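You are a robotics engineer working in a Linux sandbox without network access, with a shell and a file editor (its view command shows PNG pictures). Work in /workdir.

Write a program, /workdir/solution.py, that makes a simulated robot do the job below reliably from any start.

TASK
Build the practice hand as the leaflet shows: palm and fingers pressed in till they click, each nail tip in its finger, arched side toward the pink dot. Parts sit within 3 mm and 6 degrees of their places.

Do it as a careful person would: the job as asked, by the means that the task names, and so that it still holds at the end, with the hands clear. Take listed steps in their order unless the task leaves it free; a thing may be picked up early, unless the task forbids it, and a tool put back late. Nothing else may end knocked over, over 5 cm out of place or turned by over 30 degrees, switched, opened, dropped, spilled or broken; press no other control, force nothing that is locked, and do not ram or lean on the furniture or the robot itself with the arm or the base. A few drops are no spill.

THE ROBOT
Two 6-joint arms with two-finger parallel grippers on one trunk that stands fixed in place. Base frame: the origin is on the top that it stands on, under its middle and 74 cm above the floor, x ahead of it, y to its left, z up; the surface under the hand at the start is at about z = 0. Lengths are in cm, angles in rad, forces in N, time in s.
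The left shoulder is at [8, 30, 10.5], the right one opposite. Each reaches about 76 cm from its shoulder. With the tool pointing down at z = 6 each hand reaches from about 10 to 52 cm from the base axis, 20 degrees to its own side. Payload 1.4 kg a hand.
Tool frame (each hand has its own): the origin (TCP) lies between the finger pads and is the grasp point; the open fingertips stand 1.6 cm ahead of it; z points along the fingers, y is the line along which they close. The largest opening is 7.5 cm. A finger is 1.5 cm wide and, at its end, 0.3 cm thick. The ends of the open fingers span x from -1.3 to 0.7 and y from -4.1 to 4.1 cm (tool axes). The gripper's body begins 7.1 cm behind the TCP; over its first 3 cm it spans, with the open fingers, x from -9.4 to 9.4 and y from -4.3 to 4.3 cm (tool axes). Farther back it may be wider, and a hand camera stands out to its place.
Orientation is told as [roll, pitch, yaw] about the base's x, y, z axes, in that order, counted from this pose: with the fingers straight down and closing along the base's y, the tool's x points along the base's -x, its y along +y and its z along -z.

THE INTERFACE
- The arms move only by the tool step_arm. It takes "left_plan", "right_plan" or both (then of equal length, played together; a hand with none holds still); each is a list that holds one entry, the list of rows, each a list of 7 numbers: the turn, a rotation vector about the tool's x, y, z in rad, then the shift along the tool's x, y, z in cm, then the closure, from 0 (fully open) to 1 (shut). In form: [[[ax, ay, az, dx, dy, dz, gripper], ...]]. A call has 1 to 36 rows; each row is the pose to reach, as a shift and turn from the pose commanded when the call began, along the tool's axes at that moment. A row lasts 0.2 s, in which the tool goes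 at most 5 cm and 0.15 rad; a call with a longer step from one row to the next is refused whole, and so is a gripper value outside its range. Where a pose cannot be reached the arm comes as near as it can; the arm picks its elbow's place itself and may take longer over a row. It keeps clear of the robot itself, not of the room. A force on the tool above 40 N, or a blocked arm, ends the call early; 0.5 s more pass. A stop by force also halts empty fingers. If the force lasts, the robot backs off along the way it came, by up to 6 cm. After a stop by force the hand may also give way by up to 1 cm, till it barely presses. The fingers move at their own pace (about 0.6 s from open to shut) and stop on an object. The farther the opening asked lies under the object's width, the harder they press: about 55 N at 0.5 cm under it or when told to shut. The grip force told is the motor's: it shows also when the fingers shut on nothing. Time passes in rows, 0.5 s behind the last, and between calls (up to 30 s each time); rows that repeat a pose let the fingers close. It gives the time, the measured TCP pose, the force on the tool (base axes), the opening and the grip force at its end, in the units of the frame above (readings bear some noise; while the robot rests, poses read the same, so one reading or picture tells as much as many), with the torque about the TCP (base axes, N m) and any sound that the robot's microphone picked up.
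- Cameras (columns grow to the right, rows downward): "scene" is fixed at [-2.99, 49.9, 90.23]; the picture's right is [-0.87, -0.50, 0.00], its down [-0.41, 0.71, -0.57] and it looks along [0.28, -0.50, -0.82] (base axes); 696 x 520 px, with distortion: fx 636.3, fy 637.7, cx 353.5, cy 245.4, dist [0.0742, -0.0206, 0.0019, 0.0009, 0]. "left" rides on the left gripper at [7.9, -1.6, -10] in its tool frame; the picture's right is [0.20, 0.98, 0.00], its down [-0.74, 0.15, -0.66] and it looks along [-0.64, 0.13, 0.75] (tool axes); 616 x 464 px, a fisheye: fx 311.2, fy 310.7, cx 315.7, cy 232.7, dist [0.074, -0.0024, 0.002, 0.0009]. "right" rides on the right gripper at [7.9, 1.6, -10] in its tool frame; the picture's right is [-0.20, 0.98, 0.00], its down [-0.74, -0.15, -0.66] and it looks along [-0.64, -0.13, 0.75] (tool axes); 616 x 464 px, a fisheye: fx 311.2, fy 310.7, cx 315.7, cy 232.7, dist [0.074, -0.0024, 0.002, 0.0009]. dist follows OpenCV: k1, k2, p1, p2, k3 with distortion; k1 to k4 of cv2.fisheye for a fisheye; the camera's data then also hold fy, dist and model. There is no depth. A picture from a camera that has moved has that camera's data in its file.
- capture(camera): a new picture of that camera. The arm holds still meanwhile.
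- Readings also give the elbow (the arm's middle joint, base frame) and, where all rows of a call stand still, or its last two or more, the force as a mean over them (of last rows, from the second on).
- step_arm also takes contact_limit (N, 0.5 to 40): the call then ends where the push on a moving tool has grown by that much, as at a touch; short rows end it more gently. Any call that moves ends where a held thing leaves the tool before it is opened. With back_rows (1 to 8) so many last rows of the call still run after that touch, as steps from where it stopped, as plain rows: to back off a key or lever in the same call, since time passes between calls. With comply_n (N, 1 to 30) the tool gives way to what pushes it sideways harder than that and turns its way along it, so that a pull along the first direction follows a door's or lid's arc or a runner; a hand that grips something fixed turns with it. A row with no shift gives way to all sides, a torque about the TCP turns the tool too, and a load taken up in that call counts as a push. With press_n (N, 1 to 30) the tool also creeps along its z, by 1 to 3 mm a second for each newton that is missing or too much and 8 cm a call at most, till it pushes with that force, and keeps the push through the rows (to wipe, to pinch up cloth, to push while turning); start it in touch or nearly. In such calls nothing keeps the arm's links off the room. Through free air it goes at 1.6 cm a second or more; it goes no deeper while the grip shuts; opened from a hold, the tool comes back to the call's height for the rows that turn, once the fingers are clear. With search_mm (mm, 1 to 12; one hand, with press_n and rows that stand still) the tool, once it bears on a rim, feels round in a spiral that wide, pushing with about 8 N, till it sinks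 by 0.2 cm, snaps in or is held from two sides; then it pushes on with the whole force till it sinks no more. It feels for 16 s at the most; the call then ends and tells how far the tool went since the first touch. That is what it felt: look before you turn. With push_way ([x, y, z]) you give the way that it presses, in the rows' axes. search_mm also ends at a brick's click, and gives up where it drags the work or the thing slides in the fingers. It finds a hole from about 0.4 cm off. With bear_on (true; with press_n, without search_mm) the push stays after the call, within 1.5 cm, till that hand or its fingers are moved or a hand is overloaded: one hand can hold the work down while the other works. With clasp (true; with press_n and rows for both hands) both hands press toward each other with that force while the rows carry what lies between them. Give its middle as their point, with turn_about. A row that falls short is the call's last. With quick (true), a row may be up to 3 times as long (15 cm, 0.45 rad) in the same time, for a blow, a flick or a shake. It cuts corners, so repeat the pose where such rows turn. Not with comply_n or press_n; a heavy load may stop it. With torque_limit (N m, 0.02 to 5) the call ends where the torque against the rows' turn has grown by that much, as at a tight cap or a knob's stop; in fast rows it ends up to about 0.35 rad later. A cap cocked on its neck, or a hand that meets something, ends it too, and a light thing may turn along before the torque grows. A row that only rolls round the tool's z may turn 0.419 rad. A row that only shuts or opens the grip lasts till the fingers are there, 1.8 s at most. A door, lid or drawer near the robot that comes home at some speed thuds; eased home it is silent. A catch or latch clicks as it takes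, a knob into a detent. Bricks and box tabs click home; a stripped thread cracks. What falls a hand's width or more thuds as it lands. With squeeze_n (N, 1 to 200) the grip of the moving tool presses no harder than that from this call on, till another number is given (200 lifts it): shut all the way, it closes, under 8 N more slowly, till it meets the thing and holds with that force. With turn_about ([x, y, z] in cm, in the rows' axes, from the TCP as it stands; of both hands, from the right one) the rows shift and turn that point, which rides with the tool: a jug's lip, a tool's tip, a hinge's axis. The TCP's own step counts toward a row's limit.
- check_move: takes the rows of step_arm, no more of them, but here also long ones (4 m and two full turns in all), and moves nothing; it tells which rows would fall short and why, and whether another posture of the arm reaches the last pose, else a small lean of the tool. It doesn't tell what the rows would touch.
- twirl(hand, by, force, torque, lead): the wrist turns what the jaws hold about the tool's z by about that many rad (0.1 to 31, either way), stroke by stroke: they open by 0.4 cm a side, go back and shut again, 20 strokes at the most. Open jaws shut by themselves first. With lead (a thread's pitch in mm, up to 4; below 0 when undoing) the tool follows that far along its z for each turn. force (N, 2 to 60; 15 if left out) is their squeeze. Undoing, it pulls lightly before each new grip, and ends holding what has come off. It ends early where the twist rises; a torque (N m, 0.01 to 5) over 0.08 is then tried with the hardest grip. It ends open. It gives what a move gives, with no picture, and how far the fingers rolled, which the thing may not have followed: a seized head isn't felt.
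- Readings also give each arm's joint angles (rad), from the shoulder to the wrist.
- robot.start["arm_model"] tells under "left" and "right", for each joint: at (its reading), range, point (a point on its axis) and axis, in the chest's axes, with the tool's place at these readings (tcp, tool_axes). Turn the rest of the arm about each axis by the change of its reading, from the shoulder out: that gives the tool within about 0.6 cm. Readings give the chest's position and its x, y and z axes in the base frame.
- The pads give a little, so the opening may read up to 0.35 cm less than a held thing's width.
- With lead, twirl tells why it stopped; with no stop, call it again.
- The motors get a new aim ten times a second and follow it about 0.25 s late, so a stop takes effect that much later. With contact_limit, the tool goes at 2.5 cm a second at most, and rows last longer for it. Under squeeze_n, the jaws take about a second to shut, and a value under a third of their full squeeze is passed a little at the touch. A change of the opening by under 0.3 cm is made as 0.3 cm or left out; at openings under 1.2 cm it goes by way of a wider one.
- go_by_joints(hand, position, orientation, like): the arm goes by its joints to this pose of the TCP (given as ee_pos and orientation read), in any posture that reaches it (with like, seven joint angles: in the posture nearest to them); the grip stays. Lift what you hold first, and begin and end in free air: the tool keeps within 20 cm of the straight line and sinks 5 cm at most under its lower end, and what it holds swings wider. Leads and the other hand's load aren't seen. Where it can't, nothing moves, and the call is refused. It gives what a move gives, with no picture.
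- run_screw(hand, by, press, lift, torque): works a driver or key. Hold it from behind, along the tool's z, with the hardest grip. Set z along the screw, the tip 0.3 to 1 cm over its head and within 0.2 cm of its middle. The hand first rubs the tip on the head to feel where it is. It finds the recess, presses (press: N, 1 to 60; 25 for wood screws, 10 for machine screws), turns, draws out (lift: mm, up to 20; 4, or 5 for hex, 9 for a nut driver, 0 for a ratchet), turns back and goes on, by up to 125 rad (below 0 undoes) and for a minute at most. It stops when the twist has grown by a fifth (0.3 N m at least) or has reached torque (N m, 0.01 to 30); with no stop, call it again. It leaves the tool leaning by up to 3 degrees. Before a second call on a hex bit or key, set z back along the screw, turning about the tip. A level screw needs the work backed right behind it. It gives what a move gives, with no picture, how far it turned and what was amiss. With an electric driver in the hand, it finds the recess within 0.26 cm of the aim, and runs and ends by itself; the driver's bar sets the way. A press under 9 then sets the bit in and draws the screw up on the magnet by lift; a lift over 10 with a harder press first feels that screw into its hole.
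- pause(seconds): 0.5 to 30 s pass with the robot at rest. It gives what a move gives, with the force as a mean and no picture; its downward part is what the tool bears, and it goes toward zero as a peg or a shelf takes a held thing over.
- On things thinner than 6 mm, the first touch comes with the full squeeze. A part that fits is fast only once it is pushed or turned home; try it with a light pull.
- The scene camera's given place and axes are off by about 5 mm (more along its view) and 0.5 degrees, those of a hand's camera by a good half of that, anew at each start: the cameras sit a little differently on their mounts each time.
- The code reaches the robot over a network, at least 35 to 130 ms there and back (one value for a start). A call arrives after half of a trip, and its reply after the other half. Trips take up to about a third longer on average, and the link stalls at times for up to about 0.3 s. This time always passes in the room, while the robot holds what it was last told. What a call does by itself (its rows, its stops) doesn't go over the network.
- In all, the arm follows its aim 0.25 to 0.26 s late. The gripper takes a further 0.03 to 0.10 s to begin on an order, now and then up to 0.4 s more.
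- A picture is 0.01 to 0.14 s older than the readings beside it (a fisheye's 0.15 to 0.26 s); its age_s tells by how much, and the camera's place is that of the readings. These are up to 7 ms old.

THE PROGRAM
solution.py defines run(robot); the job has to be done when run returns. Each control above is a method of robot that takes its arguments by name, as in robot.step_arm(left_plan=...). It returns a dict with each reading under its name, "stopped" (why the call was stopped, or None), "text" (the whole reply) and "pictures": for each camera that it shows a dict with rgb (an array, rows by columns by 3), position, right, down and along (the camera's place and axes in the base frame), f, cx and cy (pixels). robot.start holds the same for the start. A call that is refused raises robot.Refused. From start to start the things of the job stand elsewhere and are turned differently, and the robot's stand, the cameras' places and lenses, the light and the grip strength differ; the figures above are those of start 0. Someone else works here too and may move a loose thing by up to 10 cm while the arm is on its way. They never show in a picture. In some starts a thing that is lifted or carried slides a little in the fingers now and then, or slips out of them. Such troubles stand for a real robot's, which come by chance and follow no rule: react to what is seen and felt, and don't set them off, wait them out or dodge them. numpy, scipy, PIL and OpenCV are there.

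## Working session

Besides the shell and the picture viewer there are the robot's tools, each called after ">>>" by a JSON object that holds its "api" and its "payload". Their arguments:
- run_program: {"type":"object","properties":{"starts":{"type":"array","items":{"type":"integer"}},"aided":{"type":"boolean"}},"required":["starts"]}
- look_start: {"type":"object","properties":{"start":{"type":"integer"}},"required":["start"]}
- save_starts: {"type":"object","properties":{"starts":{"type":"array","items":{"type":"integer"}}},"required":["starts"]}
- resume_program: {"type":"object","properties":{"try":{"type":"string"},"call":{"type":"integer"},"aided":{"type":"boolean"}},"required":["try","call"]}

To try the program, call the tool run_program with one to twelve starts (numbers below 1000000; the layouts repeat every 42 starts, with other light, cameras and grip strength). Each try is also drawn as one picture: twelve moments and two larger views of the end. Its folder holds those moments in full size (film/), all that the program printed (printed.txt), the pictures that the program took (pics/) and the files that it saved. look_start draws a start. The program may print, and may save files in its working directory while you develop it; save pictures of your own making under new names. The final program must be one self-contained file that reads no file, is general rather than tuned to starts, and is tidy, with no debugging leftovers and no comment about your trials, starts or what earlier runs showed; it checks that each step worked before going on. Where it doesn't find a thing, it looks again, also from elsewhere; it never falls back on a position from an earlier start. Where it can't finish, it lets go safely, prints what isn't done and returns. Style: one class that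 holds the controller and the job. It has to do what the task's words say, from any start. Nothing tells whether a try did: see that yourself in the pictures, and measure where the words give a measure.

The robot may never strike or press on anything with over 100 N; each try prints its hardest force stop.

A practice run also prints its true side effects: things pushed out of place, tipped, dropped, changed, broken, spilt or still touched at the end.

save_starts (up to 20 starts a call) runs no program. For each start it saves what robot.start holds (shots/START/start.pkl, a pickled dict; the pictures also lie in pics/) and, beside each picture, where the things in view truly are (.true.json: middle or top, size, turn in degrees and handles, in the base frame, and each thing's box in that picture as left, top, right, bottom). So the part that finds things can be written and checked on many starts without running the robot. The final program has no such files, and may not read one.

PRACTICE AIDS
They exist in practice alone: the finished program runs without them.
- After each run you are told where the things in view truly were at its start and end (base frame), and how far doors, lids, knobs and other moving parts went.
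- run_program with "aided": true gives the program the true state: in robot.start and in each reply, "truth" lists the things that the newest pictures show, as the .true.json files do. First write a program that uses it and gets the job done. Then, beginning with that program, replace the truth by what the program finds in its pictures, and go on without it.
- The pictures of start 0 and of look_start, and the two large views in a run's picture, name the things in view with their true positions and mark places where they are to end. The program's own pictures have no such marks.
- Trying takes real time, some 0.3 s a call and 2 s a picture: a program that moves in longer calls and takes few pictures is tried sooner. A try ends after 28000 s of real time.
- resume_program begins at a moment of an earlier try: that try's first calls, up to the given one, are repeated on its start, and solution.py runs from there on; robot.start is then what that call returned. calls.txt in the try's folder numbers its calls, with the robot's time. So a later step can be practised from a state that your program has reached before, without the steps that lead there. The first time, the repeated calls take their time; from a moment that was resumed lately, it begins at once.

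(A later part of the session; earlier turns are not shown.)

```bash
cd /workdir/dev; cat p55_look.py p30_vision.py
```

```text
    # ------------------------------------------------------------ looking

    def balance(self, pic):
        """Sets a camera's white from the green of the table."""
        x, y = grid(np.arange(5.0, 55), np.arange(-45.0, 55))
        pixels = project(pic, app(inv(self.where(self.cameras[pic["name"]])), np.c_[x, y, 0 * x]))
        colours = sample(cv2.blur(pic["rgb"].astype(np.float32), (5, 5)), pixels[None, in_picture(pic, pixels)])[0]
        colours = colours[colours[:, 1] > 0.6 * np.percentile(colours[:, 1], 90)]
        redness = chroma(colours)[:, 0]
        table = np.median(colours[redness < np.percentile(redness, 10) + 0.06], 0)
        red, yellow = TONES[TABLE]
        self.gains[pic["name"]] = (124 * np.exp([red, 0, red / 2 - yellow]) - 4) / table

    def calibrate_cameras(self):
        """Finds how each hand's camera sits from its own jaws, at two openings."""
        for closure in (0.5, 0.0):
            for arm in self.arms.values():
                arm.closure = closure
            self.play({hand: [arm.aim] * 5 for hand, arm in self.arms.items()})
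            for hand, arm in self.arms.items():
                pic = self.capture(hand)
                for _ in range(2):
                    self.accept(self.match([pic], [arm]))

    def share_seen(self, arm, eyes, points, hiding):
        """For camera poses, the share of the points that neither the gripper nor the given balls hide."""
        local, pic = app(inv(eyes), points), self.lenses[arm.name]
        seen = in_picture(pic, project(pic, local), 20) & ~behind_balls(local, carried(inv(eyes), hiding))
        for opening in (arm.opening - 0.8, arm.opening + 0.8):
            ahead = depth(unit(local).reshape(-1, 3), gripper_mesh(opening), inv(self.cameras[arm.name].T))
            seen &= ahead.reshape(seen.shape) > norm(local)
        return seen.mean(-1)

    def viewpoints(self, arm, points, reach, dips, ignore=(), partner=None, count=4000):
        """Free postures whose camera looks at some points: joints, camera poses and the share seen."""
        heading, dip, roll, far, x, y = self.rng.uniform([-np.pi, dips[0], -np.pi, reach[0], -0.15, -0.25],
                                                         [np.pi, dips[1], np.pi, reach[1], 0.5, 0.25], (count, 6)).T
        R = rz(heading) @ ry(dip + np.pi / 2) @ rz(roll)
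        eyes = pose(R @ rx(-x) @ ry(y), points.mean(0) - far[:, None] * R[:, :, 2])
        q = self.joints_for(arm, eyes @ inv(self.cameras[arm.name].T))
        k = np.flatnonzero(margin(q) > 0.08)[:400]
        k = k[self.room(arm, q[k], partner=None if partner is None else np.vstack(partner)) > 2.5][:150] if len(k) else k
        if not len(k):
            return q[k], eyes[k], far[k]
        other = self.other(arm)
        hiding = [carried(self.where(t), t.kind.balls) for t in self.found() if not any(t is i for i in ignore)]
        hiding = np.vstack(hiding + [self.arm_balls(other, other.q) if partner is None else partner[1]])
        hiding = hiding[norm(hiding[:, :3] - points.mean(0)) < reach[1] + 4]
        return q[k], eyes[k], self.share_seen(arm, eyes[k], points, hiding)

    def settle(self):
        self.read(self.robot.pause(seconds=0.6))

    def watch(self, arm, points, reach, dips, ignore=(), partner=None, prefer=None):
        """Takes an arm's camera to where it sees some points well; prefer(ways) rates the sides to look from."""
        q, eyes, share = self.viewpoints(arm, points, reach, dips, ignore, partner, 8000)
        ways = eyes[:, :3, 3] - points.mean(0)
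        merit = 3 * share - 0.06 * norm(ways) - 0.1 * norm(q - arm.q) + (prefer(unit(ways)) if prefer else 0)
        for k in np.argsort(-merit)[:4]:
            if share[k] > 0.5:
                way = self.route(arm, q[k])
                if way is not None:
                    return self.follow({arm.name: way})
        return False

    @staticmethod
    def quality(fit, *bodies):
        """How well the outlines of bodies lie on edges, from 0 to 1; a short outline counts for less."""
        items = [item for item in fit.items if any(item.body is body for body in bodies)]
        return sum(item.score * item.count for item in items) / (6 + sum(item.count for item in items))

    def explain(self, pics, body, about, story, start):
        """Fits pictures under one story of what has moved, beginning from a change of the estimate."""
        self.loosen(body, story.doubt)
        for thing in about:
            if thing.parent is None and thing is not body:
                self.loosen(thing, story.nudged * np.array([1, 1, 0, 0, 0, 0.2]))
        for pic in pics:
            offsets = self.arms[pic["name"]].slot.start + np.arange(6)
            self.spread[offsets, offsets] += story.astray ** 2
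        self.correct(start)
        fit = self.match(pics, [body, *about], start)
        flaws = sum(max(0.7 - item.score, 0) * min(item.count / 150, 1) for item in fit.items)
        merit = self.quality(fit, body) - 0.5 * flaws - story.price - 0.0015 * fit.strain
        return SimpleNamespace(merit=merit, fit=fit, story=story, change=start + fit.change, memory=self.memory())

    def recognise(self, pics, body, about, doubt, wider=()):
        """Takes in what pictures show of a body and those about it.

        It may have moved as far as `doubt` says. While that fits badly, less likely stories are tried: the
        things about it were nudged, the arms are astray, or one of the `wider` doubts holds.
        """
        def story(doubt, price, nudged=0.0, astray=0.0, scatter=0.0):
            return SimpleNamespace(doubt=doubt, price=price, nudged=nudged, astray=astray, scatter=scatter)

        self.snapshot(pics, body, about, doubt, wider)  # DEV
        stories = [story(0.03 * doubt, 0), story(doubt, 0.015), story(doubt, 0.03, 0.25), None, story(doubt, 0.03, astray=0.008),
                   story(doubt, 0.05, 1.0), story(doubt, 0.05, astray=0.025), story(doubt, 0.015, scatter=1), None]
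        for k, wide in enumerate(wider):
            stories += [story(wide, 0.04, scatter=1)] + [None] * (k % 2)
        memory, best = self.memory(), None
        for attempt, told in enumerate(stories):
            start = np.zeros(len(self.spread)) if told else best.change.copy()
            start[body.slot] += self.rng.multivariate_normal(np.zeros(6), (told or best.story).doubt) * (told.scatter if told else 0.2)
            trial = self.explain(pics, body, about, told or best.story, start)
            self.recall(memory)
            best = trial if best is None or trial.merit > best.merit else best
            if best.merit > (0.62 if attempt < 8 else 0.5) and best.fit.strain < (30 if attempt < 8 else 60):
                break
        self.recall(best.memory)
        self.seen(pics, best.fit, body, f"{attempt}{'n' * (best.story.nudged > 0)}{'a' * (best.story.astray > 0)}")  # DEV
        if self.quality(best.fit, body) < 0.44:
            self.recall(memory)
            return False
        self.accept(best.fit)
        self.fit = best.fit
        return True

    def check_roll(self, part):
        """Tries a finger that has lain loose at several rolls in the latest pictures; the ledge at its tip tells."""
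        if not part.may_have_rolled:
            return
        memory, tried = self.memory(), []
        for roll in np.arange(0, 6, np.pi / (4 if part.parent is None else 2)):
            self.reframe(part, pose(rz(roll)))
            self.loosen(part, [0.01, 0.01, 0.02, 0.005, 0.005, 0.25])
            fit = self.match(self.fit.pics, [part])
            merit = sum(item.count * (item.score - 0.35) for item in fit.items) - ROLL_MARGIN * (roll > 0)
            tried.append(SimpleNamespace(roll=roll, merit=merit, fit=fit, memory=self.memory()))
            self.recall(memory)
        best = max(tried, key=lambda trial: trial.merit)
        print('   roll', [round(t.merit + ROLL_MARGIN - tried[0].merit) for t in tried[1:]])  # DEV
        if best is not tried[0]:
            self.recall(best.memory)
            self.accept(best.fit)
            raise Trouble(f"the {part.name} is turned another way")
        rival = max(trial.merit for trial in tried if np.cos(trial.roll) < 0.1)
        part.may_have_rolled = part.parent is None or best.merit - rival < 3 * ROLL_MARGIN

    def shows(self, body):
        """Whether the latest pictures leave it open that a body is where it is thought to be."""
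        items = [item for item in self.fit.items if item.body is body]
        return sum(item.count for item in items) < 40 or self.quality(self.fit, body) > 0.3

    def study(self, arms, body, about, doubt, wider=()):
        self.settle()
        return self.recognise([self.capture(arm.name) for arm in arms], body, about, doubt, wider)

    def family(self, body):
        """The things that belong with a body: all that stands on the same thing on the table."""
        while body.parent is not None and not self.is_arm(body.parent):
            body = body.parent
        return [thing for thing in self.found() if self.rides_on(thing, body)]

# ---------------------------------------------------------------- fitting shapes to pictures

OPPONENT = np.array([[0.3, 0.5, 0.2], [1.6, -1.6, 0], [0.5, 0.5, -1.0]], np.float32)


def chroma(rgb):
    r, g, b = np.moveaxis(np.log(np.maximum(rgb, 0) + 4), -1, 0)
    return np.stack([r - g, (r + g) / 2 - b], -1)


def likeness(rgb, tones):
    """How well colours go with tones, from 0 to 1; lenient, for light and shade."""
    want = TONES[tones]
    return 1 / (1 + (norm(chroma(rgb) - want) / (0.13 + 0.35 * norm(want))) ** 4)


def sample(image, pixels):
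    xy = np.asarray(pixels, np.float32)
    return cv2.remap(image, xy[..., 0], xy[..., 1], cv2.INTER_CUBIC, borderMode=cv2.BORDER_REPLICATE)


def subset(points, keep):
    return SimpleNamespace(**{key: value[keep] for key, value in vars(points).items()})


def outline(pic, mesh, T, gap):
    """Points, `gap` pixels apart, on the outline and the creases of a mesh at T in the camera's frame."""
    corners = app(T, mesh.corners)
    front = (((mesh.normals @ T[:3, :3].T) * corners[mesh.faces[:, 0]]).sum(1) < 0)[mesh.sides]
    rim = front[:, 0] != front[:, 1]
    edge = np.flatnonzero((rim | (mesh.sharp & front[:, 0])) & (mesh.tones != UNSEEN))
    ends = corners[mesh.edges[edge]]
    lengths = norm(np.diff(project(pic, ends), axis=1))[:, 0] * (ends[..., 2].min(1) > 1)
    marks = np.r_[0, np.cumsum(lengths)]
    gap = max(gap, marks[-1] / 450)
    at = np.arange(gap / 2, marks[-1], gap)
    k = np.searchsorted(marks, at) - 1
    share, edge, a, b = ((at - marks[k]) / lengths[k])[:, None], edge[k], ends[k, 0], ends[k, 1]
    point = a + (b - a) * share
    pixel = project(pic, point)
    normal = unit(project(pic, point + 0.01 * unit(b - a)) - pixel)[:, ::-1] * [1, -1]
    face = corners[mesh.faces[np.where(front[edge, 0], *mesh.sides[edge].T)]].mean(1)
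    normal *= -np.sign(((project(pic, point + 0.01 * unit(face - point)) - pixel) * normal).sum(1))[:, None]
    points = SimpleNamespace(point=point, local=app(inv(T), point), pixel=pixel, normal=normal, edge=edge,
                             share=share, tone=mesh.tones[edge], rim=rim[edge])
    return subset(points, in_picture(pic, pixel))


def depth(directions, mesh, T):
    """The distance along unit rays to a mesh; infinite where they miss it."""
    corners, result = app(T, mesh.corners), np.full(len(directions), np.inf)
    middle = (corners.max(0) + corners.min(0)) / 2
    beyond = middle @ middle - norm(corners - middle).max() ** 2
    near = np.flatnonzero(directions @ middle > np.sqrt(beyond)) if beyond > 0 else np.arange(len(directions))
    if len(near):
        normals, faces = mesh.normals @ T[:3, :3].T, corners[mesh.faces]
        offsets = (normals * faces[:, 0]).sum(1)
        normals, faces, offsets = normals[offsets < 0], faces[offsets < 0], offsets[offsets < 0]
        walls, d = np.cross(faces, np.roll(faces, -1, 1)).astype(np.float32), directions[near].astype(np.float32)
        i, j = np.nonzero((d @ walls[:, 0].T <= 0) & (d @ walls[:, 1].T <= 0) & (d @ walls[:, 2].T <= 0))
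        np.minimum.at(result, near[i], offsets[j] / np.minimum((d[i] * normals[j]).sum(1), -1e-9))
    return result


def behind_balls(points, balls):
    """Which points are hidden from the origin; both may come in stacks."""
    along = unit(points) @ np.swapaxes(balls[..., :3], -1, -2)
    clear = (norm(balls[..., :3]) ** 2 - balls[..., 3] ** 2)[..., None, :]
    return ((along > 0) & (along < norm(points)[..., None]) & (along ** 2 > clear)).any(-1)


def seen_outline(item, gap=3.0):
    """The outline of an item, without what other things hide or nearly hide."""
    pic = item.pic
    points = outline(pic, item.mesh, item.T, gap)
    if len(points.point):
        points = subset(points, depth(unit(points.point), item.mesh, item.T) > norm(points.point) - 0.1)
        points = subset(points, ~behind_balls(points.point, pic["balls"]))
    beside = rays(pic, np.vstack([points.pixel + side * points.normal for side in (-2.5, 2.5)]))
    nearest = np.full(len(beside), np.inf)
    for other in pic["items"]:
        if other is not item:
            nearest = np.minimum(nearest, depth(beside, other.mesh, other.T))
    return subset(points, nearest.reshape(2, -1).min(0) > norm(points.point) - 0.3)


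def edge_worth(points, inner, outer, contrast, plain):
    """How much steps of colour look like the edges that are expected at these points."""
    tone, rim = points.tone[:, None], points.rim[:, None]
    inside, outside = likeness(inner, tone), likeness(outer, tone)
    fits = np.where(rim, inside * (1 - 0.6 * outside * (tone != GREY)), np.maximum(inside, outside))
    return contrast ** 2 / (contrast ** 2 + plain ** 2) * (0.1 + 0.9 * fits)


def grain(soft):
    """The usual step of colour that noise alone makes in a picture."""
    colours = cv2.blur(soft, (1, 3))[60:-60, 60:-60] @ OPPONENT.T
    return np.median(norm(colours[:, 2:] - (colours[:, 1:-1] + colours[:, :-2]) / 2))


def find_edges(pic, points, reach):
    """Adds to each point the four best steps of colour across its line: offsets in pixels, and worth."""
    steps = np.arange(-reach - 2, reach + 2.01, 0.5)
    line = points.pixel[:, None] + steps[:, None] * points.normal[:, None]
    along = (points.normal[:, ::-1] * [-1, 1])[:, None]
    profile = sum(sample(pic["soft"], line + k * along) for k in (-1, 0, 1)) / 3
    colours, at = profile @ OPPONENT.T, (steps[3:] + steps[:-3])[1:-1] / 2
    rise = norm(colours[:, 3:] - colours[:, :-3])
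    beyond_noise = np.sqrt(np.maximum(rise ** 2 - (2 * pic["grain"]) ** 2, 0))
    contrast = (beyond_noise / ((colours[:, 3:, 0] + colours[:, :-3, 0]) / 2 + 25))[:, 1:-1]
    contrast *= (rise[:, 1:-1] > rise[:, :-2]) & (rise[:, 1:-1] >= rise[:, 2:])
    i, k = np.arange(len(rise))[:, None], np.argsort(-contrast * np.exp(-0.5 * (at / reach) ** 2), axis=1)[:, :4]
    a, b, c = rise[i, k], rise[i, k + 1], rise[i, k + 2]
    points.offsets = at[k] + 0.25 * np.clip((a - c) / np.minimum(a - 2 * b + c, -1e-6), -2, 2)
    worth = edge_worth(points, profile[i, np.maximum(k - 2, 0)], profile[i, np.minimum(k + 7, len(steps) - 1)],
                       contrast[i, k], 0.05)
    points.worth = worth * np.sqrt(contrast[i, k] / (contrast[i, k].max(1, keepdims=True) + 1e-6))


def pixel_rates(pic, T, local):
    """Where points of a body appear, and how fast they move there with a small motion of the body."""
    point = app(T, local)
    pixel = project(pic, point)
    rates = np.stack([project(pic, point + 1e-3 * axis) - pixel for axis in T[:3, :3].T], -1) * 1e3
    return pixel, np.concatenate([rates, np.cross(local[:, None], rates)], -1)


def misfit(item, sigma):
    """For each point: how far off its edge lies, how sure that is, and the rates for the item's motion."""
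    points = item.points
    pixel, rates = pixel_rates(item.pic, item.T, points.local)
    offsets = points.offsets - ((pixel - points.pixel) * points.normal).sum(1)[:, None]
    odds = points.worth * np.exp(-0.5 * (offsets / sigma) ** 2)
    total = odds.sum(1)
    return ((odds ** 2 * offsets).sum(1) / ((odds ** 2).sum(1) + 1e-12), total / (total + 0.15),
            np.einsum("ni,nij->nj", points.normal, rates))


def best_shift(item, points, spread):
    """The shift in the picture, within a 2 x 2 covariance, that lays an outline best on edges."""
    reach = min(3 * np.sqrt(np.linalg.eigvalsh(spread)[1]), 60)
    step = max(1.5, reach / 16)
    shifts = np.stack(grid(*[np.arange(-(reach // step), reach // step + 1) * step] * 2), -1)
    far = ((shifts @ np.linalg.inv(spread)) * shifts).sum(1)
    shifts, far = shifts[far < 10], far[far < 10]
    points = subset(points, slice(None, None, 1 + len(points.point) // 100))
    inner, outer = (sample(item.pic["soft"], (points.pixel + side * points.normal)[:, None] + shifts)
                    for side in (-0.5 - step, 0.5 + step))
    contrast = norm((inner - outer) @ OPPONENT.T) / ((inner + outer) @ OPPONENT[0] / 2 + 25)
    return shifts[np.argmax(edge_worth(points, inner, outer, contrast, 0.12).mean(0) - 0.008 * far)]


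def fit_items(items, expected, spread):
    """Moves items onto the edges in their pictures.

    Their motions (six numbers each) are known beforehand as a mean and a covariance. Gives the
    fitted motions and the weight that the pictures lend them; each item gets a score from 0 to 1.
    """
    starts, motions, size = [item.T for item in items], np.zeros(len(expected)), len(expected)
    slots = [slice(k, k + 6) for k in range(0, size, 6)]

    def carry():
        for item, start, slot in zip(items, starts, slots):
            item.T = start @ nudge(motions[slot])

    unsure, reach = spread.copy(), 2.0
    for item, slot in zip(items, slots):
        points = seen_outline(item, 4.0)
        if len(points.point) < 12:
            continue
        rates = pixel_rates(item.pic, item.T, points.local)[1]
        mean = rates.mean(0)
        blur = mean @ unsure[slot, slot] @ mean.T + 0.5 * np.eye(2)
        if np.trace(blur) > 2.5 ** 2:
            gain = unsure[:, slot] @ mean.T @ np.linalg.inv(blur + np.eye(2))
            motions += gain @ best_shift(item, points, blur)
            unsure -= gain @ mean @ unsure[slot]
            carry()
        reach = max(reach, 2.5 * np.sqrt(np.einsum("nij,jk,nik->", rates, unsure[slot, slot], rates) / len(rates)))
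    for reach in [r for r in (12, 6) if r < 1.7 * reach] + [3, 2]:
        for item in items:
            item.points = seen_outline(item, 4.0 if reach > 2 else 2.5)
            if len(item.points.point):
                find_edges(item.pic, item.points, reach)
        for sigma in np.geomspace(reach / 2, max(reach / 6, 0.6), 4):
            weight, pull = np.zeros((size, size)), np.zeros(size)
            for item, slot in zip(items, slots):
                if len(item.points.point):
                    off, sure, rates = misfit(item, sigma)
                    rates = np.c_[rates, item.points.rim]
                    weighted = rates.T * sure * (reach > 2 or sure.mean() > 0.35) / (1.5 * sigma) ** 2
                    H, b = weighted @ rates, weighted @ off
                    swell = H[:6, 6] / (H[6, 6] + 1 / 0.25 ** 2)
                    weight[slot, slot], pull[slot] = H[:6, :6] - np.outer(swell, H[6, :6]), b[:6] - swell * b[6]
            motions = expected + spread @ np.linalg.solve(np.eye(size) + weight @ spread,
                                                          pull + weight @ (motions - expected))
            carry()
    for item in items:
        item.count = len(item.points.point)
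        item.score = misfit(item, 0.8)[1].mean() if item.count else 0.0
    return motions, weight
```

```bash
cd /workdir/dev; cat p50_control.py
```

```text
# ---------------------------------------------------------------- the robot and its job

# What an arm's readings leave out, joint by joint: a fixed offset, give under torque, slack and a
# rest that changes with posture; then the shift and turn of its base. Means and deviations.
ARM_ERROR = np.array([[0] * 6, [1, 1, 0.5, 3, 5, 1], [-2.2, 0, 0, -0.2, 0, -1], [0] * 6, [0] * 6]) / 1000
ARM_DOUBT = np.array([[20, 25, 30, 35, 35, 35], [0.5, 0.5, 0.5, 1.5, 2, 1], [0.8] * 6, [1.5, 1.5, 1.5, 3, 3, 3],
                      [800, 800, 800, 15, 15, 15]]) / 1000
FRICTION_LAG = np.array([[5, 5, 5, 7, 7, 10], [0, 1.7, 1.9, 7, 7, 0]]) / 1000  # rad unloaded, and per N m
PICTURE_DOUBT = np.array([0.012] * 3 + [0.002] * 3)
EMPTY = 0.07  # jaws that shut further hold nothing
HANDOVER_COST, TRIES, ROLL_MARGIN = 2.5, 18, 10
GRIP_FORCES, TOP_FORCES, LONGEST_LEAD = (10, 15, 19, 23, 27), (15, 20, 24, 28, 32, 36), 24.0
UNSEATED = np.diag(np.square([0.05, 0.05, 0.2, 0.05, 0.05, 0.05]))
JARRED = np.diag(np.square([0.1, 0.1, 0.35, 0.22, 0.15, 0.1]))
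SLIGHT = np.diag(np.square([0.1, 0.1, 0.02, 0.01, 0.01, 0.02]))


class Trouble(Exception):
    """A step went wrong, and is to be tried again; a grave one counts as several tries."""

    def __init__(self, text, weight=1):
        super().__init__(text)
        self.weight = weight


class HandBuilder:
    """Drives both arms, keeps an estimate of where everything is, and builds the practice hand."""

    def __init__(self, robot):
        self.robot, self.rng = robot, np.random.default_rng(0)
        self.spread = np.zeros((0, 0))  # covariance of all that is estimated
        self.arms, self.things, self.cameras = {}, {}, {}
        for hand in SIDE:
            arm = SimpleNamespace(name=hand, error=ARM_ERROR.copy(), slot=self.new_slot(ARM_DOUBT.ravel()),
                                  q=None, aim=None, closure=0.0, opening=FULL_OPENING, held=None, hold=None,
                                  synced=False, friction=np.outer([-1, 1], np.ones(6)), lead=np.zeros(6))
            self.arms[hand] = arm
            self.cameras[hand] = self.new_body(hand, None, arm, nominal_mount(hand), [0.25] * 3 + [0.004] * 3)
        for name, shape in KINDS.items():
            self.things[name] = self.new_body(name, shape)
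        for name, (rack, T) in RACKED.items():
            self.put(self.things[name], self.things[rack], T, IN_SEAT)
        self.unseen = [LOW_THINGS, LEAFLET_ZONE, *CORNER_WALLS]  # what may stand in the way, for all that is known
        self.shunned = []  # hands and tool poses at which something went wrong
        self.sounds, self.fit = [], None
        self.lenses = robot.start["pictures"]
        self.gains = {name: np.ones(3) for name in self.cameras}
        self.read(robot.start)

    # ------------------------------------------------------------ the estimate

    def new_slot(self, doubt):
        size = len(self.spread)
        self.spread = np.pad(self.spread, (0, len(doubt)))
        self.spread[size:, size:] = np.diag(np.square(doubt))
        return slice(size, size + len(doubt))

    def new_body(self, name, kind, parent=None, T=None, doubt=(0,) * 6):
        """Something with a pose T on its parent (a body, an arm or the table); None while it isn't found."""
        return SimpleNamespace(name=name, kind=kind, parent=parent, T=T, slot=self.new_slot(doubt),
                               last=OPEN_TABLE, merit=0.0, sure=False, may_have_rolled=False, fell=False,
                               maybe_seated=False, clicked=False, pushed=0, unseen=0, missed=0, home=False)

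    def put(self, body, parent, T, doubt):
        """Sets a body anew; its doubt is six deviations or a covariance, in its own frame."""
        body.parent, body.T = parent, T
        self.spread[body.slot] = self.spread[:, body.slot] = 0
        self.loosen(body, doubt)

    def loosen(self, body, doubt):
        self.spread[body.slot, body.slot] += doubt if np.ndim(doubt) == 2 else np.diag(np.square(doubt))

    def reframe(self, body, T):
        """Takes a body to lie at T from where it was thought to lie, as surely as before."""
        into = adjoint(inv(T))
        body.T, self.spread = body.T @ T, self.spread.copy()
        self.spread[body.slot] = into @ self.spread[body.slot]
        self.spread[:, body.slot] = self.spread[:, body.slot] @ into.T

    def lay(self, body, T, far, turned, rolled=0.01, tilted=0.004):
        """Sets a body on the table, unsure by `far` along it, `turned` about the upright, `rolled` about its own z."""
        into = np.kron(np.eye(2), T[:3, :3].T)
        doubt = into @ np.diag(np.square([far, far, 4 * tilted, tilted, tilted, turned])) @ into.T
        doubt[5, 5] += rolled ** 2
        self.put(body, None, T, doubt)

    def lose(self, thing):
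        """Gives up a thing's place; one that fell just over its rack may have dropped back into it."""
        thing.last, held = self.where(thing)[:3, 3], self.is_arm(thing.parent)
        thing.parent, thing.T, thing.sure, thing.home, thing.fell = None, None, False, False, True
        if held and thing.name in RACKED:
            rack, T = self.things[RACKED[thing.name][0]], RACKED[thing.name][1]
            if self.is_found(rack) and norm((self.where(rack) @ T)[:3, 3] - thing.last) < 4:
                self.put(thing, rack, T, IN_SEAT)
                rack.sure = False

    def is_arm(self, body):
        return any(body is arm for arm in self.arms.values())

    def other(self, arm):
        return self.arms[OTHER[arm.name]]

    @staticmethod
    def error_terms(arm, q, lag):
        ones = np.ones_like(q)
        return np.stack([ones, weight_torque(arm.name, q) - STIFFNESS * lag, ones * np.tanh(lag / 0.004), ones], -2)

    def true_joints(self, arm, q, lag=0.0):
        return q + (self.error_terms(arm, q, lag) * arm.error[:4]).sum(-2)

    @staticmethod
    def base_error(arm):
        base = shift(*shoulder(arm.name))
        return base @ nudge(arm.error[4]) @ inv(base)

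    def tool_pose(self, arm, q, lag=0.0):
        return self.base_error(arm) @ fk(arm.name, self.true_joints(arm, q, lag))

    def joints_for(self, arm, T, lag=0.0):
        """The joint readings at which the tool truly stands at T."""
        q = ik(arm.name, inv(self.base_error(arm)) @ T)
        return q - (self.error_terms(arm, q - arm.error[0], lag) * arm.error[:4]).sum(-2)

    def where(self, body):
        if body is None:
            return np.eye(4)
        if self.is_arm(body):
            return self.tool_pose(body, body.q, body.aim - body.q)
        return self.where(body.parent) @ body.T

    def sway(self, body):
        """How a body moves in the base frame with each estimated number."""
        if body is None:
            return np.zeros((6, len(self.spread)))
        if self.is_arm(body):
            rates, lag = self.sway(None), body.aim - body.q
            joints = jacobian(body.name, self.true_joints(body, body.q, lag), np.zeros(3))
            rates[:, body.slot] = np.hstack([joints * term for term in self.error_terms(body, body.q, lag)]
                                            + [adjoint(shift(*shoulder(body.name)))])
            return rates
        rates = self.sway(body.parent)
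        rates[:, body.slot] += adjoint(self.where(body))
        return rates

    def relative_sway(self, body, reference):
        return adjoint(inv(self.where(body))) @ (self.sway(body) - self.sway(reference))

    def correct(self, change):
        for arm in self.arms.values():
            arm.error = arm.error + change[arm.slot].reshape(5, 6)
        for body in [*self.cameras.values(), *self.things.values()]:
            if body.T is not None:
                body.T = body.T @ nudge(change[body.slot])

    def memory(self):
        return (self.spread.copy(), [(arm, arm.error) for arm in self.arms.values()],
                [(body, body.T) for body in [*self.cameras.values(), *self.things.values()]])

    def recall(self, memory):
        self.spread = memory[0].copy()
        for arm, error in memory[1]:
            arm.error = error
        for body, T in memory[2]:
            body.T = T

    def found(self):
        return [thing for thing in self.things.values() if self.is_found(thing)]

    def is_found(self, body):
        return body is None or self.is_arm(body) or (body.T is not None and self.is_found(body.parent))

    # ------------------------------------------------------------ seeing

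    def capture(self, name):
        return self.develop(name, self.robot.capture(camera=name)["pictures"][name])

    def develop(self, name, pic):
        soft = cv2.GaussianBlur(pic["rgb"].astype(np.float32), (0, 0), 0.6) * self.gains[name].astype(np.float32)
        return dict(pic, name=name, soft=soft, grain=grain(soft))

    def stage(self, pic):
        """Lists in a picture all that is expected in it, in the camera's frame."""
        into = inv(self.where(self.cameras[pic["name"]]))
        shapes = [(arm, gripper_mesh(arm.opening)) for arm in self.arms.values()]
        shapes += [(thing, thing.kind.mesh) for thing in self.found()]
        pic["items"] = [SimpleNamespace(body=body, mesh=mesh, T=into @ self.where(body), pic=pic)
                        for body, mesh in shapes]
        balls = [self.arm_balls(arm, arm.q)[JAW_BALLS:] for arm in self.arms.values() if arm.name != pic["name"]]
        pic["balls"] = carried(into, np.vstack(balls + [filled(ROBOT_BODY[:2])]))
        return pic["items"]

    def match(self, pics, bodies, moved_by=None):
        """Fits bodies to pictures that were taken as the robot now stands; the estimate stays as it is."""
        items = [item for pic in pics for item in self.stage(pic) if any(item.body is body for body in bodies)
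                 and in_picture(pic, project(pic, app(item.T, item.mesh.corners[::3]))).any()]
        fit = SimpleNamespace(pics=pics, items=items, change=np.zeros(len(self.spread)), gained=0.0, strain=0.0)
        if items:
            A = np.vstack([self.relative_sway(item.body, self.cameras[item.pic["name"]]) for item in items])
            shared = self.spread @ A.T
            spread = A @ shared + np.diag(np.tile(PICTURE_DOUBT ** 2, len(items)))
            expected = np.zeros(len(A)) if moved_by is None else -A @ moved_by
            motions, weight = fit_items(items, expected, spread)
            pull = np.linalg.solve(spread, motions - expected)
            fit.change, fit.strain = shared @ pull - (0 if moved_by is None else moved_by), pull @ (motions - expected)
            fit.gained = shared @ np.linalg.solve(np.eye(len(A)) + weight @ spread, weight) @ shared.T
        return fit

    def accept(self, fit):
        self.correct(fit.change)
        self.spread = self.spread - fit.gained
        self.spread = (self.spread + self.spread.T) / 2

    # ------------------------------------------------------------ free space

    def arm_balls(self, arm, q, openings=None):
        gripper = gripper_balls(arm.name, *(openings or [arm.opening]))
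        q, base = self.true_joints(arm, q), self.base_error(arm)
        links = link_balls(arm.name, q)
        links[..., :3] = links[..., :3] @ base[:3, :3].T + base[:3, 3]
        return np.concatenate([carried(base @ fk(arm.name, q), gripper), links], -2)

    def rides_on(self, body, carrier):
        return body is carrier or (body is not None and not self.is_arm(body) and self.rides_on(body.parent, carrier))

    def obstacles(self, arm, ignore=()):
        things = [t for t in self.found() if not self.rides_on(t, arm) and not any(t is i for i in ignore)]
        return FIXTURES + self.unseen + [s for thing in things for s in placed(thing.kind.prisms, self.where(thing))]

    def room(self, arm, q, ignore=(), openings=None, partner=None):
        """The gap that postures leave to the table, the things and the robot itself, both truly and as it reads."""
        other = self.other(arm)
        jaws, body, links = np.split(self.arm_balls(arm, q, openings), [-LINK_BALLS - BODY_BALLS, -LINK_BALLS], -2)
        if arm.held is not None and not any(arm.held is i for i in ignore):
            jaws = np.concatenate([carried(self.tool_pose(arm, q) @ arm.held.T, arm.held.kind.balls), jaws], -2)
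        balls = np.concatenate([jaws, np.concatenate([body, links[..., 4:, :]], -2) + [0, 0, 0, 0.7]], -2)
        partner = self.arm_balls(other, other.q) if partner is None else partner
        read = carried(fk(arm.name, q), np.vstack([jaw_balls(max(openings or [arm.opening]))[::5], gripper_balls(arm.name)]))
        return np.min([gap_to_table(balls), gap_to_prisms(balls, self.obstacles(arm, ignore), 3.0), gap_to_balls(balls, partner, 3.0),
                       gap_to_own_arm(np.concatenate([jaws[..., ::5, :], body], -2), links),
                       gap_to_own_arm(read, link_balls(arm.name, q)), gap_to_prisms(read, KEEP_OUT, 3.0)], 0)

    # ------------------------------------------------------------ moving

    def read(self, reply):
        self.reply = reply
        self.sounds += re.findall("snap|pop|thud", str(reply.get("heard")))
        for hand, arm in self.arms.items():
            R = Rotation.from_euler("xyz", reply[hand + "_orientation"]).as_matrix() @ DOWN
            q, arm.opening = ik(hand, pose(R, reply[hand + "_ee_pos"])), reply[hand + "_grip_width"]
            if arm.q is not None:
                keep, rest = np.exp(-max(norm(q - arm.q) - 0.004, 0) / 0.8), np.arange(18, 24) + arm.slot.start
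                arm.error[3] *= keep
                self.spread[rest] *= keep
                self.spread[:, rest] *= keep
                self.spread[rest, rest] += (1 - keep ** 2) * ARM_DOUBT[3] ** 2
            arm.q = q
            if not arm.synced:
                arm.aim, arm.lead = q, np.zeros(6)
        return reply

    def sync(self, arm):
        """Gives the arm its present pose as its aim, so that later rows count from a known pose."""
        T = fk(arm.name, arm.q)
        try:
            reply = self.robot.go_by_joints(hand=arm.name, position=T[:3, 3].tolist(),
                                            orientation=Rotation.from_matrix(T[:3, :3] @ DOWN).as_euler("xyz").tolist())
        except self.robot.Refused:
            return
        arm.aim, arm.synced = arm.q, not reply["stopped"]
        self.read(reply)

    def play(self, aims, **options):
        """Sends rows of joint aims, by hand; tells whether all of them were played."""
        for hand in aims:
            if not self.arms[hand].synced:
                self.sync(self.arms[hand])
        aims = {hand: self.short_rows(self.arms[hand], rows) for hand, rows in aims.items()}
        count = max(len(rows) for rows in aims.values())
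        for first in range(0, count, 36):
            plans = {}
            for hand, rows in aims.items():
                arm = self.arms[hand]
                rows = rows[np.minimum(np.arange(first, min(first + 36, count)), len(rows) - 1)]
                steps = twist(inv(fk(hand, arm.aim)) @ fk(hand, rows))
                plans[hand + "_plan"] = [np.c_[steps[:, 3:], steps[:, :3], np.full(len(rows), arm.closure)].tolist()]
                arm.aim = rows[-1]
            reply = self.robot.step_arm(**plans, **options)
            whole = not reply["stopped"] and not any(re.search("out of reach|leant on", key) and hand in key
                                                     for key in reply for hand in aims)
            for hand in aims:
                self.arms[hand].synced &= whole
            self.read(reply)
            self.check_holds()
            if not whole:
                return False
        return True

    def check_holds(self):
        stopped = str(self.reply["stopped"])
        for arm in self.arms.values():
            part = arm.held
            if part is not None and (arm.opening < EMPTY or ("left the tool" in stopped and f"({arm.name} " in stopped)):
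                arm.held = arm.hold = None
                if part.parent is arm:
                    self.lose(part)
                    raise Trouble(f"the {part.name} slipped out of the {arm.name} hand")

    @staticmethod
    def short_rows(arm, rows):
        """Splits the rows that would step too far."""
        rows = np.vstack([arm.aim, rows])
        T = fk(arm.name, rows)
        steps = twist(inv(T[:-1]) @ T[1:])
        sizes = np.maximum(norm(steps[:, :3]) / 4.9, norm(steps[:, 3:]) / 0.147)
        parts = np.where(sizes < 1, 1, np.ceil(1.3 * sizes)).astype(int)
        return np.vstack([np.linspace(a, b, n + 1)[1:] for a, b, n in zip(rows, rows[1:], parts)])

    @staticmethod
    def paced(arm, way, pace):
        """Rows along a way through joint space, easing in and out; at pace 1 they are nearly the longest allowed."""
        way = np.vstack([way[:1]] + [between(a, b, 0.02) for a, b in zip(way, way[1:])])
        T = fk(arm.name, way)
        steps = twist(inv(T[:-1]) @ T[1:])
        costs = np.max([norm(steps[:, :3]) / 4.2, norm(steps[:, 3:]) / 0.125, abs(np.diff(way, axis=0)).max(1) / 0.16], 0)
        marks = np.r_[0, np.cumsum(costs + 1e-9)]
        count = int(np.ceil(marks[-1] / pace)) + 2
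        speeds = np.minimum(np.minimum(np.arange(1, count + 1), np.arange(count, 0, -1)) * 0.5, 1)
        speeds[[0, -1]] = 0.35
        at = np.cumsum(speeds) / speeds.sum() * marks[-1]
        return np.stack([np.interp(at, marks, joint) for joint in way.T], -1)

    @staticmethod
    def lags(arm, q):
        """How far friction holds each joint back on its way down and on its way up."""
        return arm.friction * (FRICTION_LAG[0] + FRICTION_LAG[1] * abs(weight_torque(arm.name, q)))

    def led(self, arm, rows):
        """Aims that run ahead of the wanted joint angles by what friction holds each joint back."""
        aims, last = [], arm.q
        arm.lead = np.clip(arm.aim - arm.q, *self.lags(arm, arm.q))
        for q in rows:
            arm.lead = np.clip(arm.lead + 6 * (q - last), *self.lags(arm, q))
            aims.append(q + arm.lead)
            last = q
        return aims

    def follow(self, ways, pace=1.0, hold=2, learn=True):
        """Takes arms from where they are along ways through joint space; if hindered, they back off."""
        aims, moving, tracks = {}, {}, {}
        for hand, way in ways.items():
            arm = self.arms[hand]
            if not arm.synced:
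                self.sync(arm)
            way = np.vstack([arm.q, way])
            moving[hand], tracks[hand] = way[-1] - way[-2], self.paced(arm, way, pace)
            rows = self.led(arm, tracks[hand])
            aims[hand] = rows + rows[-1:] * hold
        whole = self.play(aims)
        for hand in () if whole else ways:
            reached = norm(tracks[hand] - self.arms[hand].q).argmin()
            self.play({hand: tracks[hand][reached::-1][:int(5 / pace)]})
        for hand in ways if whole and learn else ():
            arm = self.arms[hand]
            seen = np.clip(abs(arm.friction) * (arm.aim - arm.q) / self.lags(arm, arm.q), 0.3, 2)
            for friction, share, sign in zip(arm.friction, seen, (-1, 1)):
                friction += 0.2 * (sign * share - friction) * (sign * moving[hand] > 0.03)
        return whole

    def rest_postures(self, arm):
        s = SIDE[arm.name]
        return np.array([[yaw * s, q2, q3, q4, 0, 0] for yaw in (0.5, 0, -0.5)
                         for q2, q3, q4 in ((-0.5, 1.6, 1.0), (0.0, 1.1, 1.2))])

    def route(self, arm, goal):
        ends = self.tool_pose(arm, np.array([arm.q, goal]))
        exits = self.joints_for(arm, np.vstack([shift(0, 0, up) @ ends @ shift(0, 0, -back)
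                                                for up, back in ((0, 4), (0, 8), (4, 0), (8, 0), (5, 5))]))
        vias = np.vstack([exits[margin(exits) > 0.05], self.rest_postures(arm)])
        return find_route(arm.q, goal, lambda q: self.room(arm, q), vias, self.rng)

    def park(self, arm):
        rest = self.rest_postures(arm)[0]
        if abs(arm.q - rest).max() > 0.05:
            way, other = self.route(arm, rest), self.other(arm)
            if way is None and other.held is None:
                clear = self.route(other, self.rest_postures(other)[0])
                way = clear and self.follow({other.name: clear}) and self.route(arm, rest)
            if not way or not self.follow({arm.name: way}, hold=0, learn=False):
                raise Trouble(f"the {arm.name} arm can't go to its rest")

    def travel(self, arm, goal, onward=()):
        """Takes an arm to a posture; the other makes way if it stands near that or the onward postures."""
        other = self.other(arm)
        if margin(goal) < -0.01 or self.room(arm, goal, partner=NOBODY) < -0.1:
            raise Trouble(f"no room for the {arm.name} arm")
        balls = self.arm_balls(arm, np.vstack([goal, *onward]))
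        if other.held is None and gap_to_balls(balls, self.arm_balls(other, other.q)).min() < 2.5:
            self.park(other)
        way = self.route(arm, goal)
        if way is None and other.held is None:
            self.park(other)
            way = self.route(arm, goal)
        if way is None:
            raise Trouble(f"no free way for the {arm.name} arm")
        if not self.follow({arm.name: way}):
            self.shunned.append((arm, self.tool_pose(arm, goal)))
            raise Trouble(f"the {arm.name} arm was stopped: {self.reply['stopped']}")

    def line(self, arm, *corners):
        """Joint angles that take the tool straight from pose to pose, beginning where it is."""
        poses = [self.where(arm)]
        for corner in corners:
            start, step = poses[-1], twist(inv(poses[-1]) @ corner)
            count = 1 + int(norm(step[:3]) / 0.5 + norm(step[3:]) / 0.05)
            poses += list(start @ nudge(np.linspace(0, 1, count + 1)[1:, None] * step))
        return np.clip(self.joints_for(arm, np.array(poses[1:])), LOW, HIGH)

    def glide(self, arm, *corners, pace=0.2):
        if not self.follow({arm.name: self.line(arm, *corners)}, pace, learn=False):
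            raise Trouble(f"the {arm.name} arm didn't get all the way")

    def ready_jaws(self, arm, opening):
        """Opens or shuts empty jaws where they meet nothing."""
        if abs(opening - arm.opening) > 0.2:
            if self.room(arm, arm.q, openings=list(np.linspace(arm.opening, opening, 4))) < 0.8:
                self.park(arm)
            self.set_jaws(arm, opening)

    def set_jaws(self, arm, opening):
        arm.closure = float(np.clip(1 - opening / FULL_OPENING, 0, 1))
        self.play({arm.name: [arm.aim] * 2})
```

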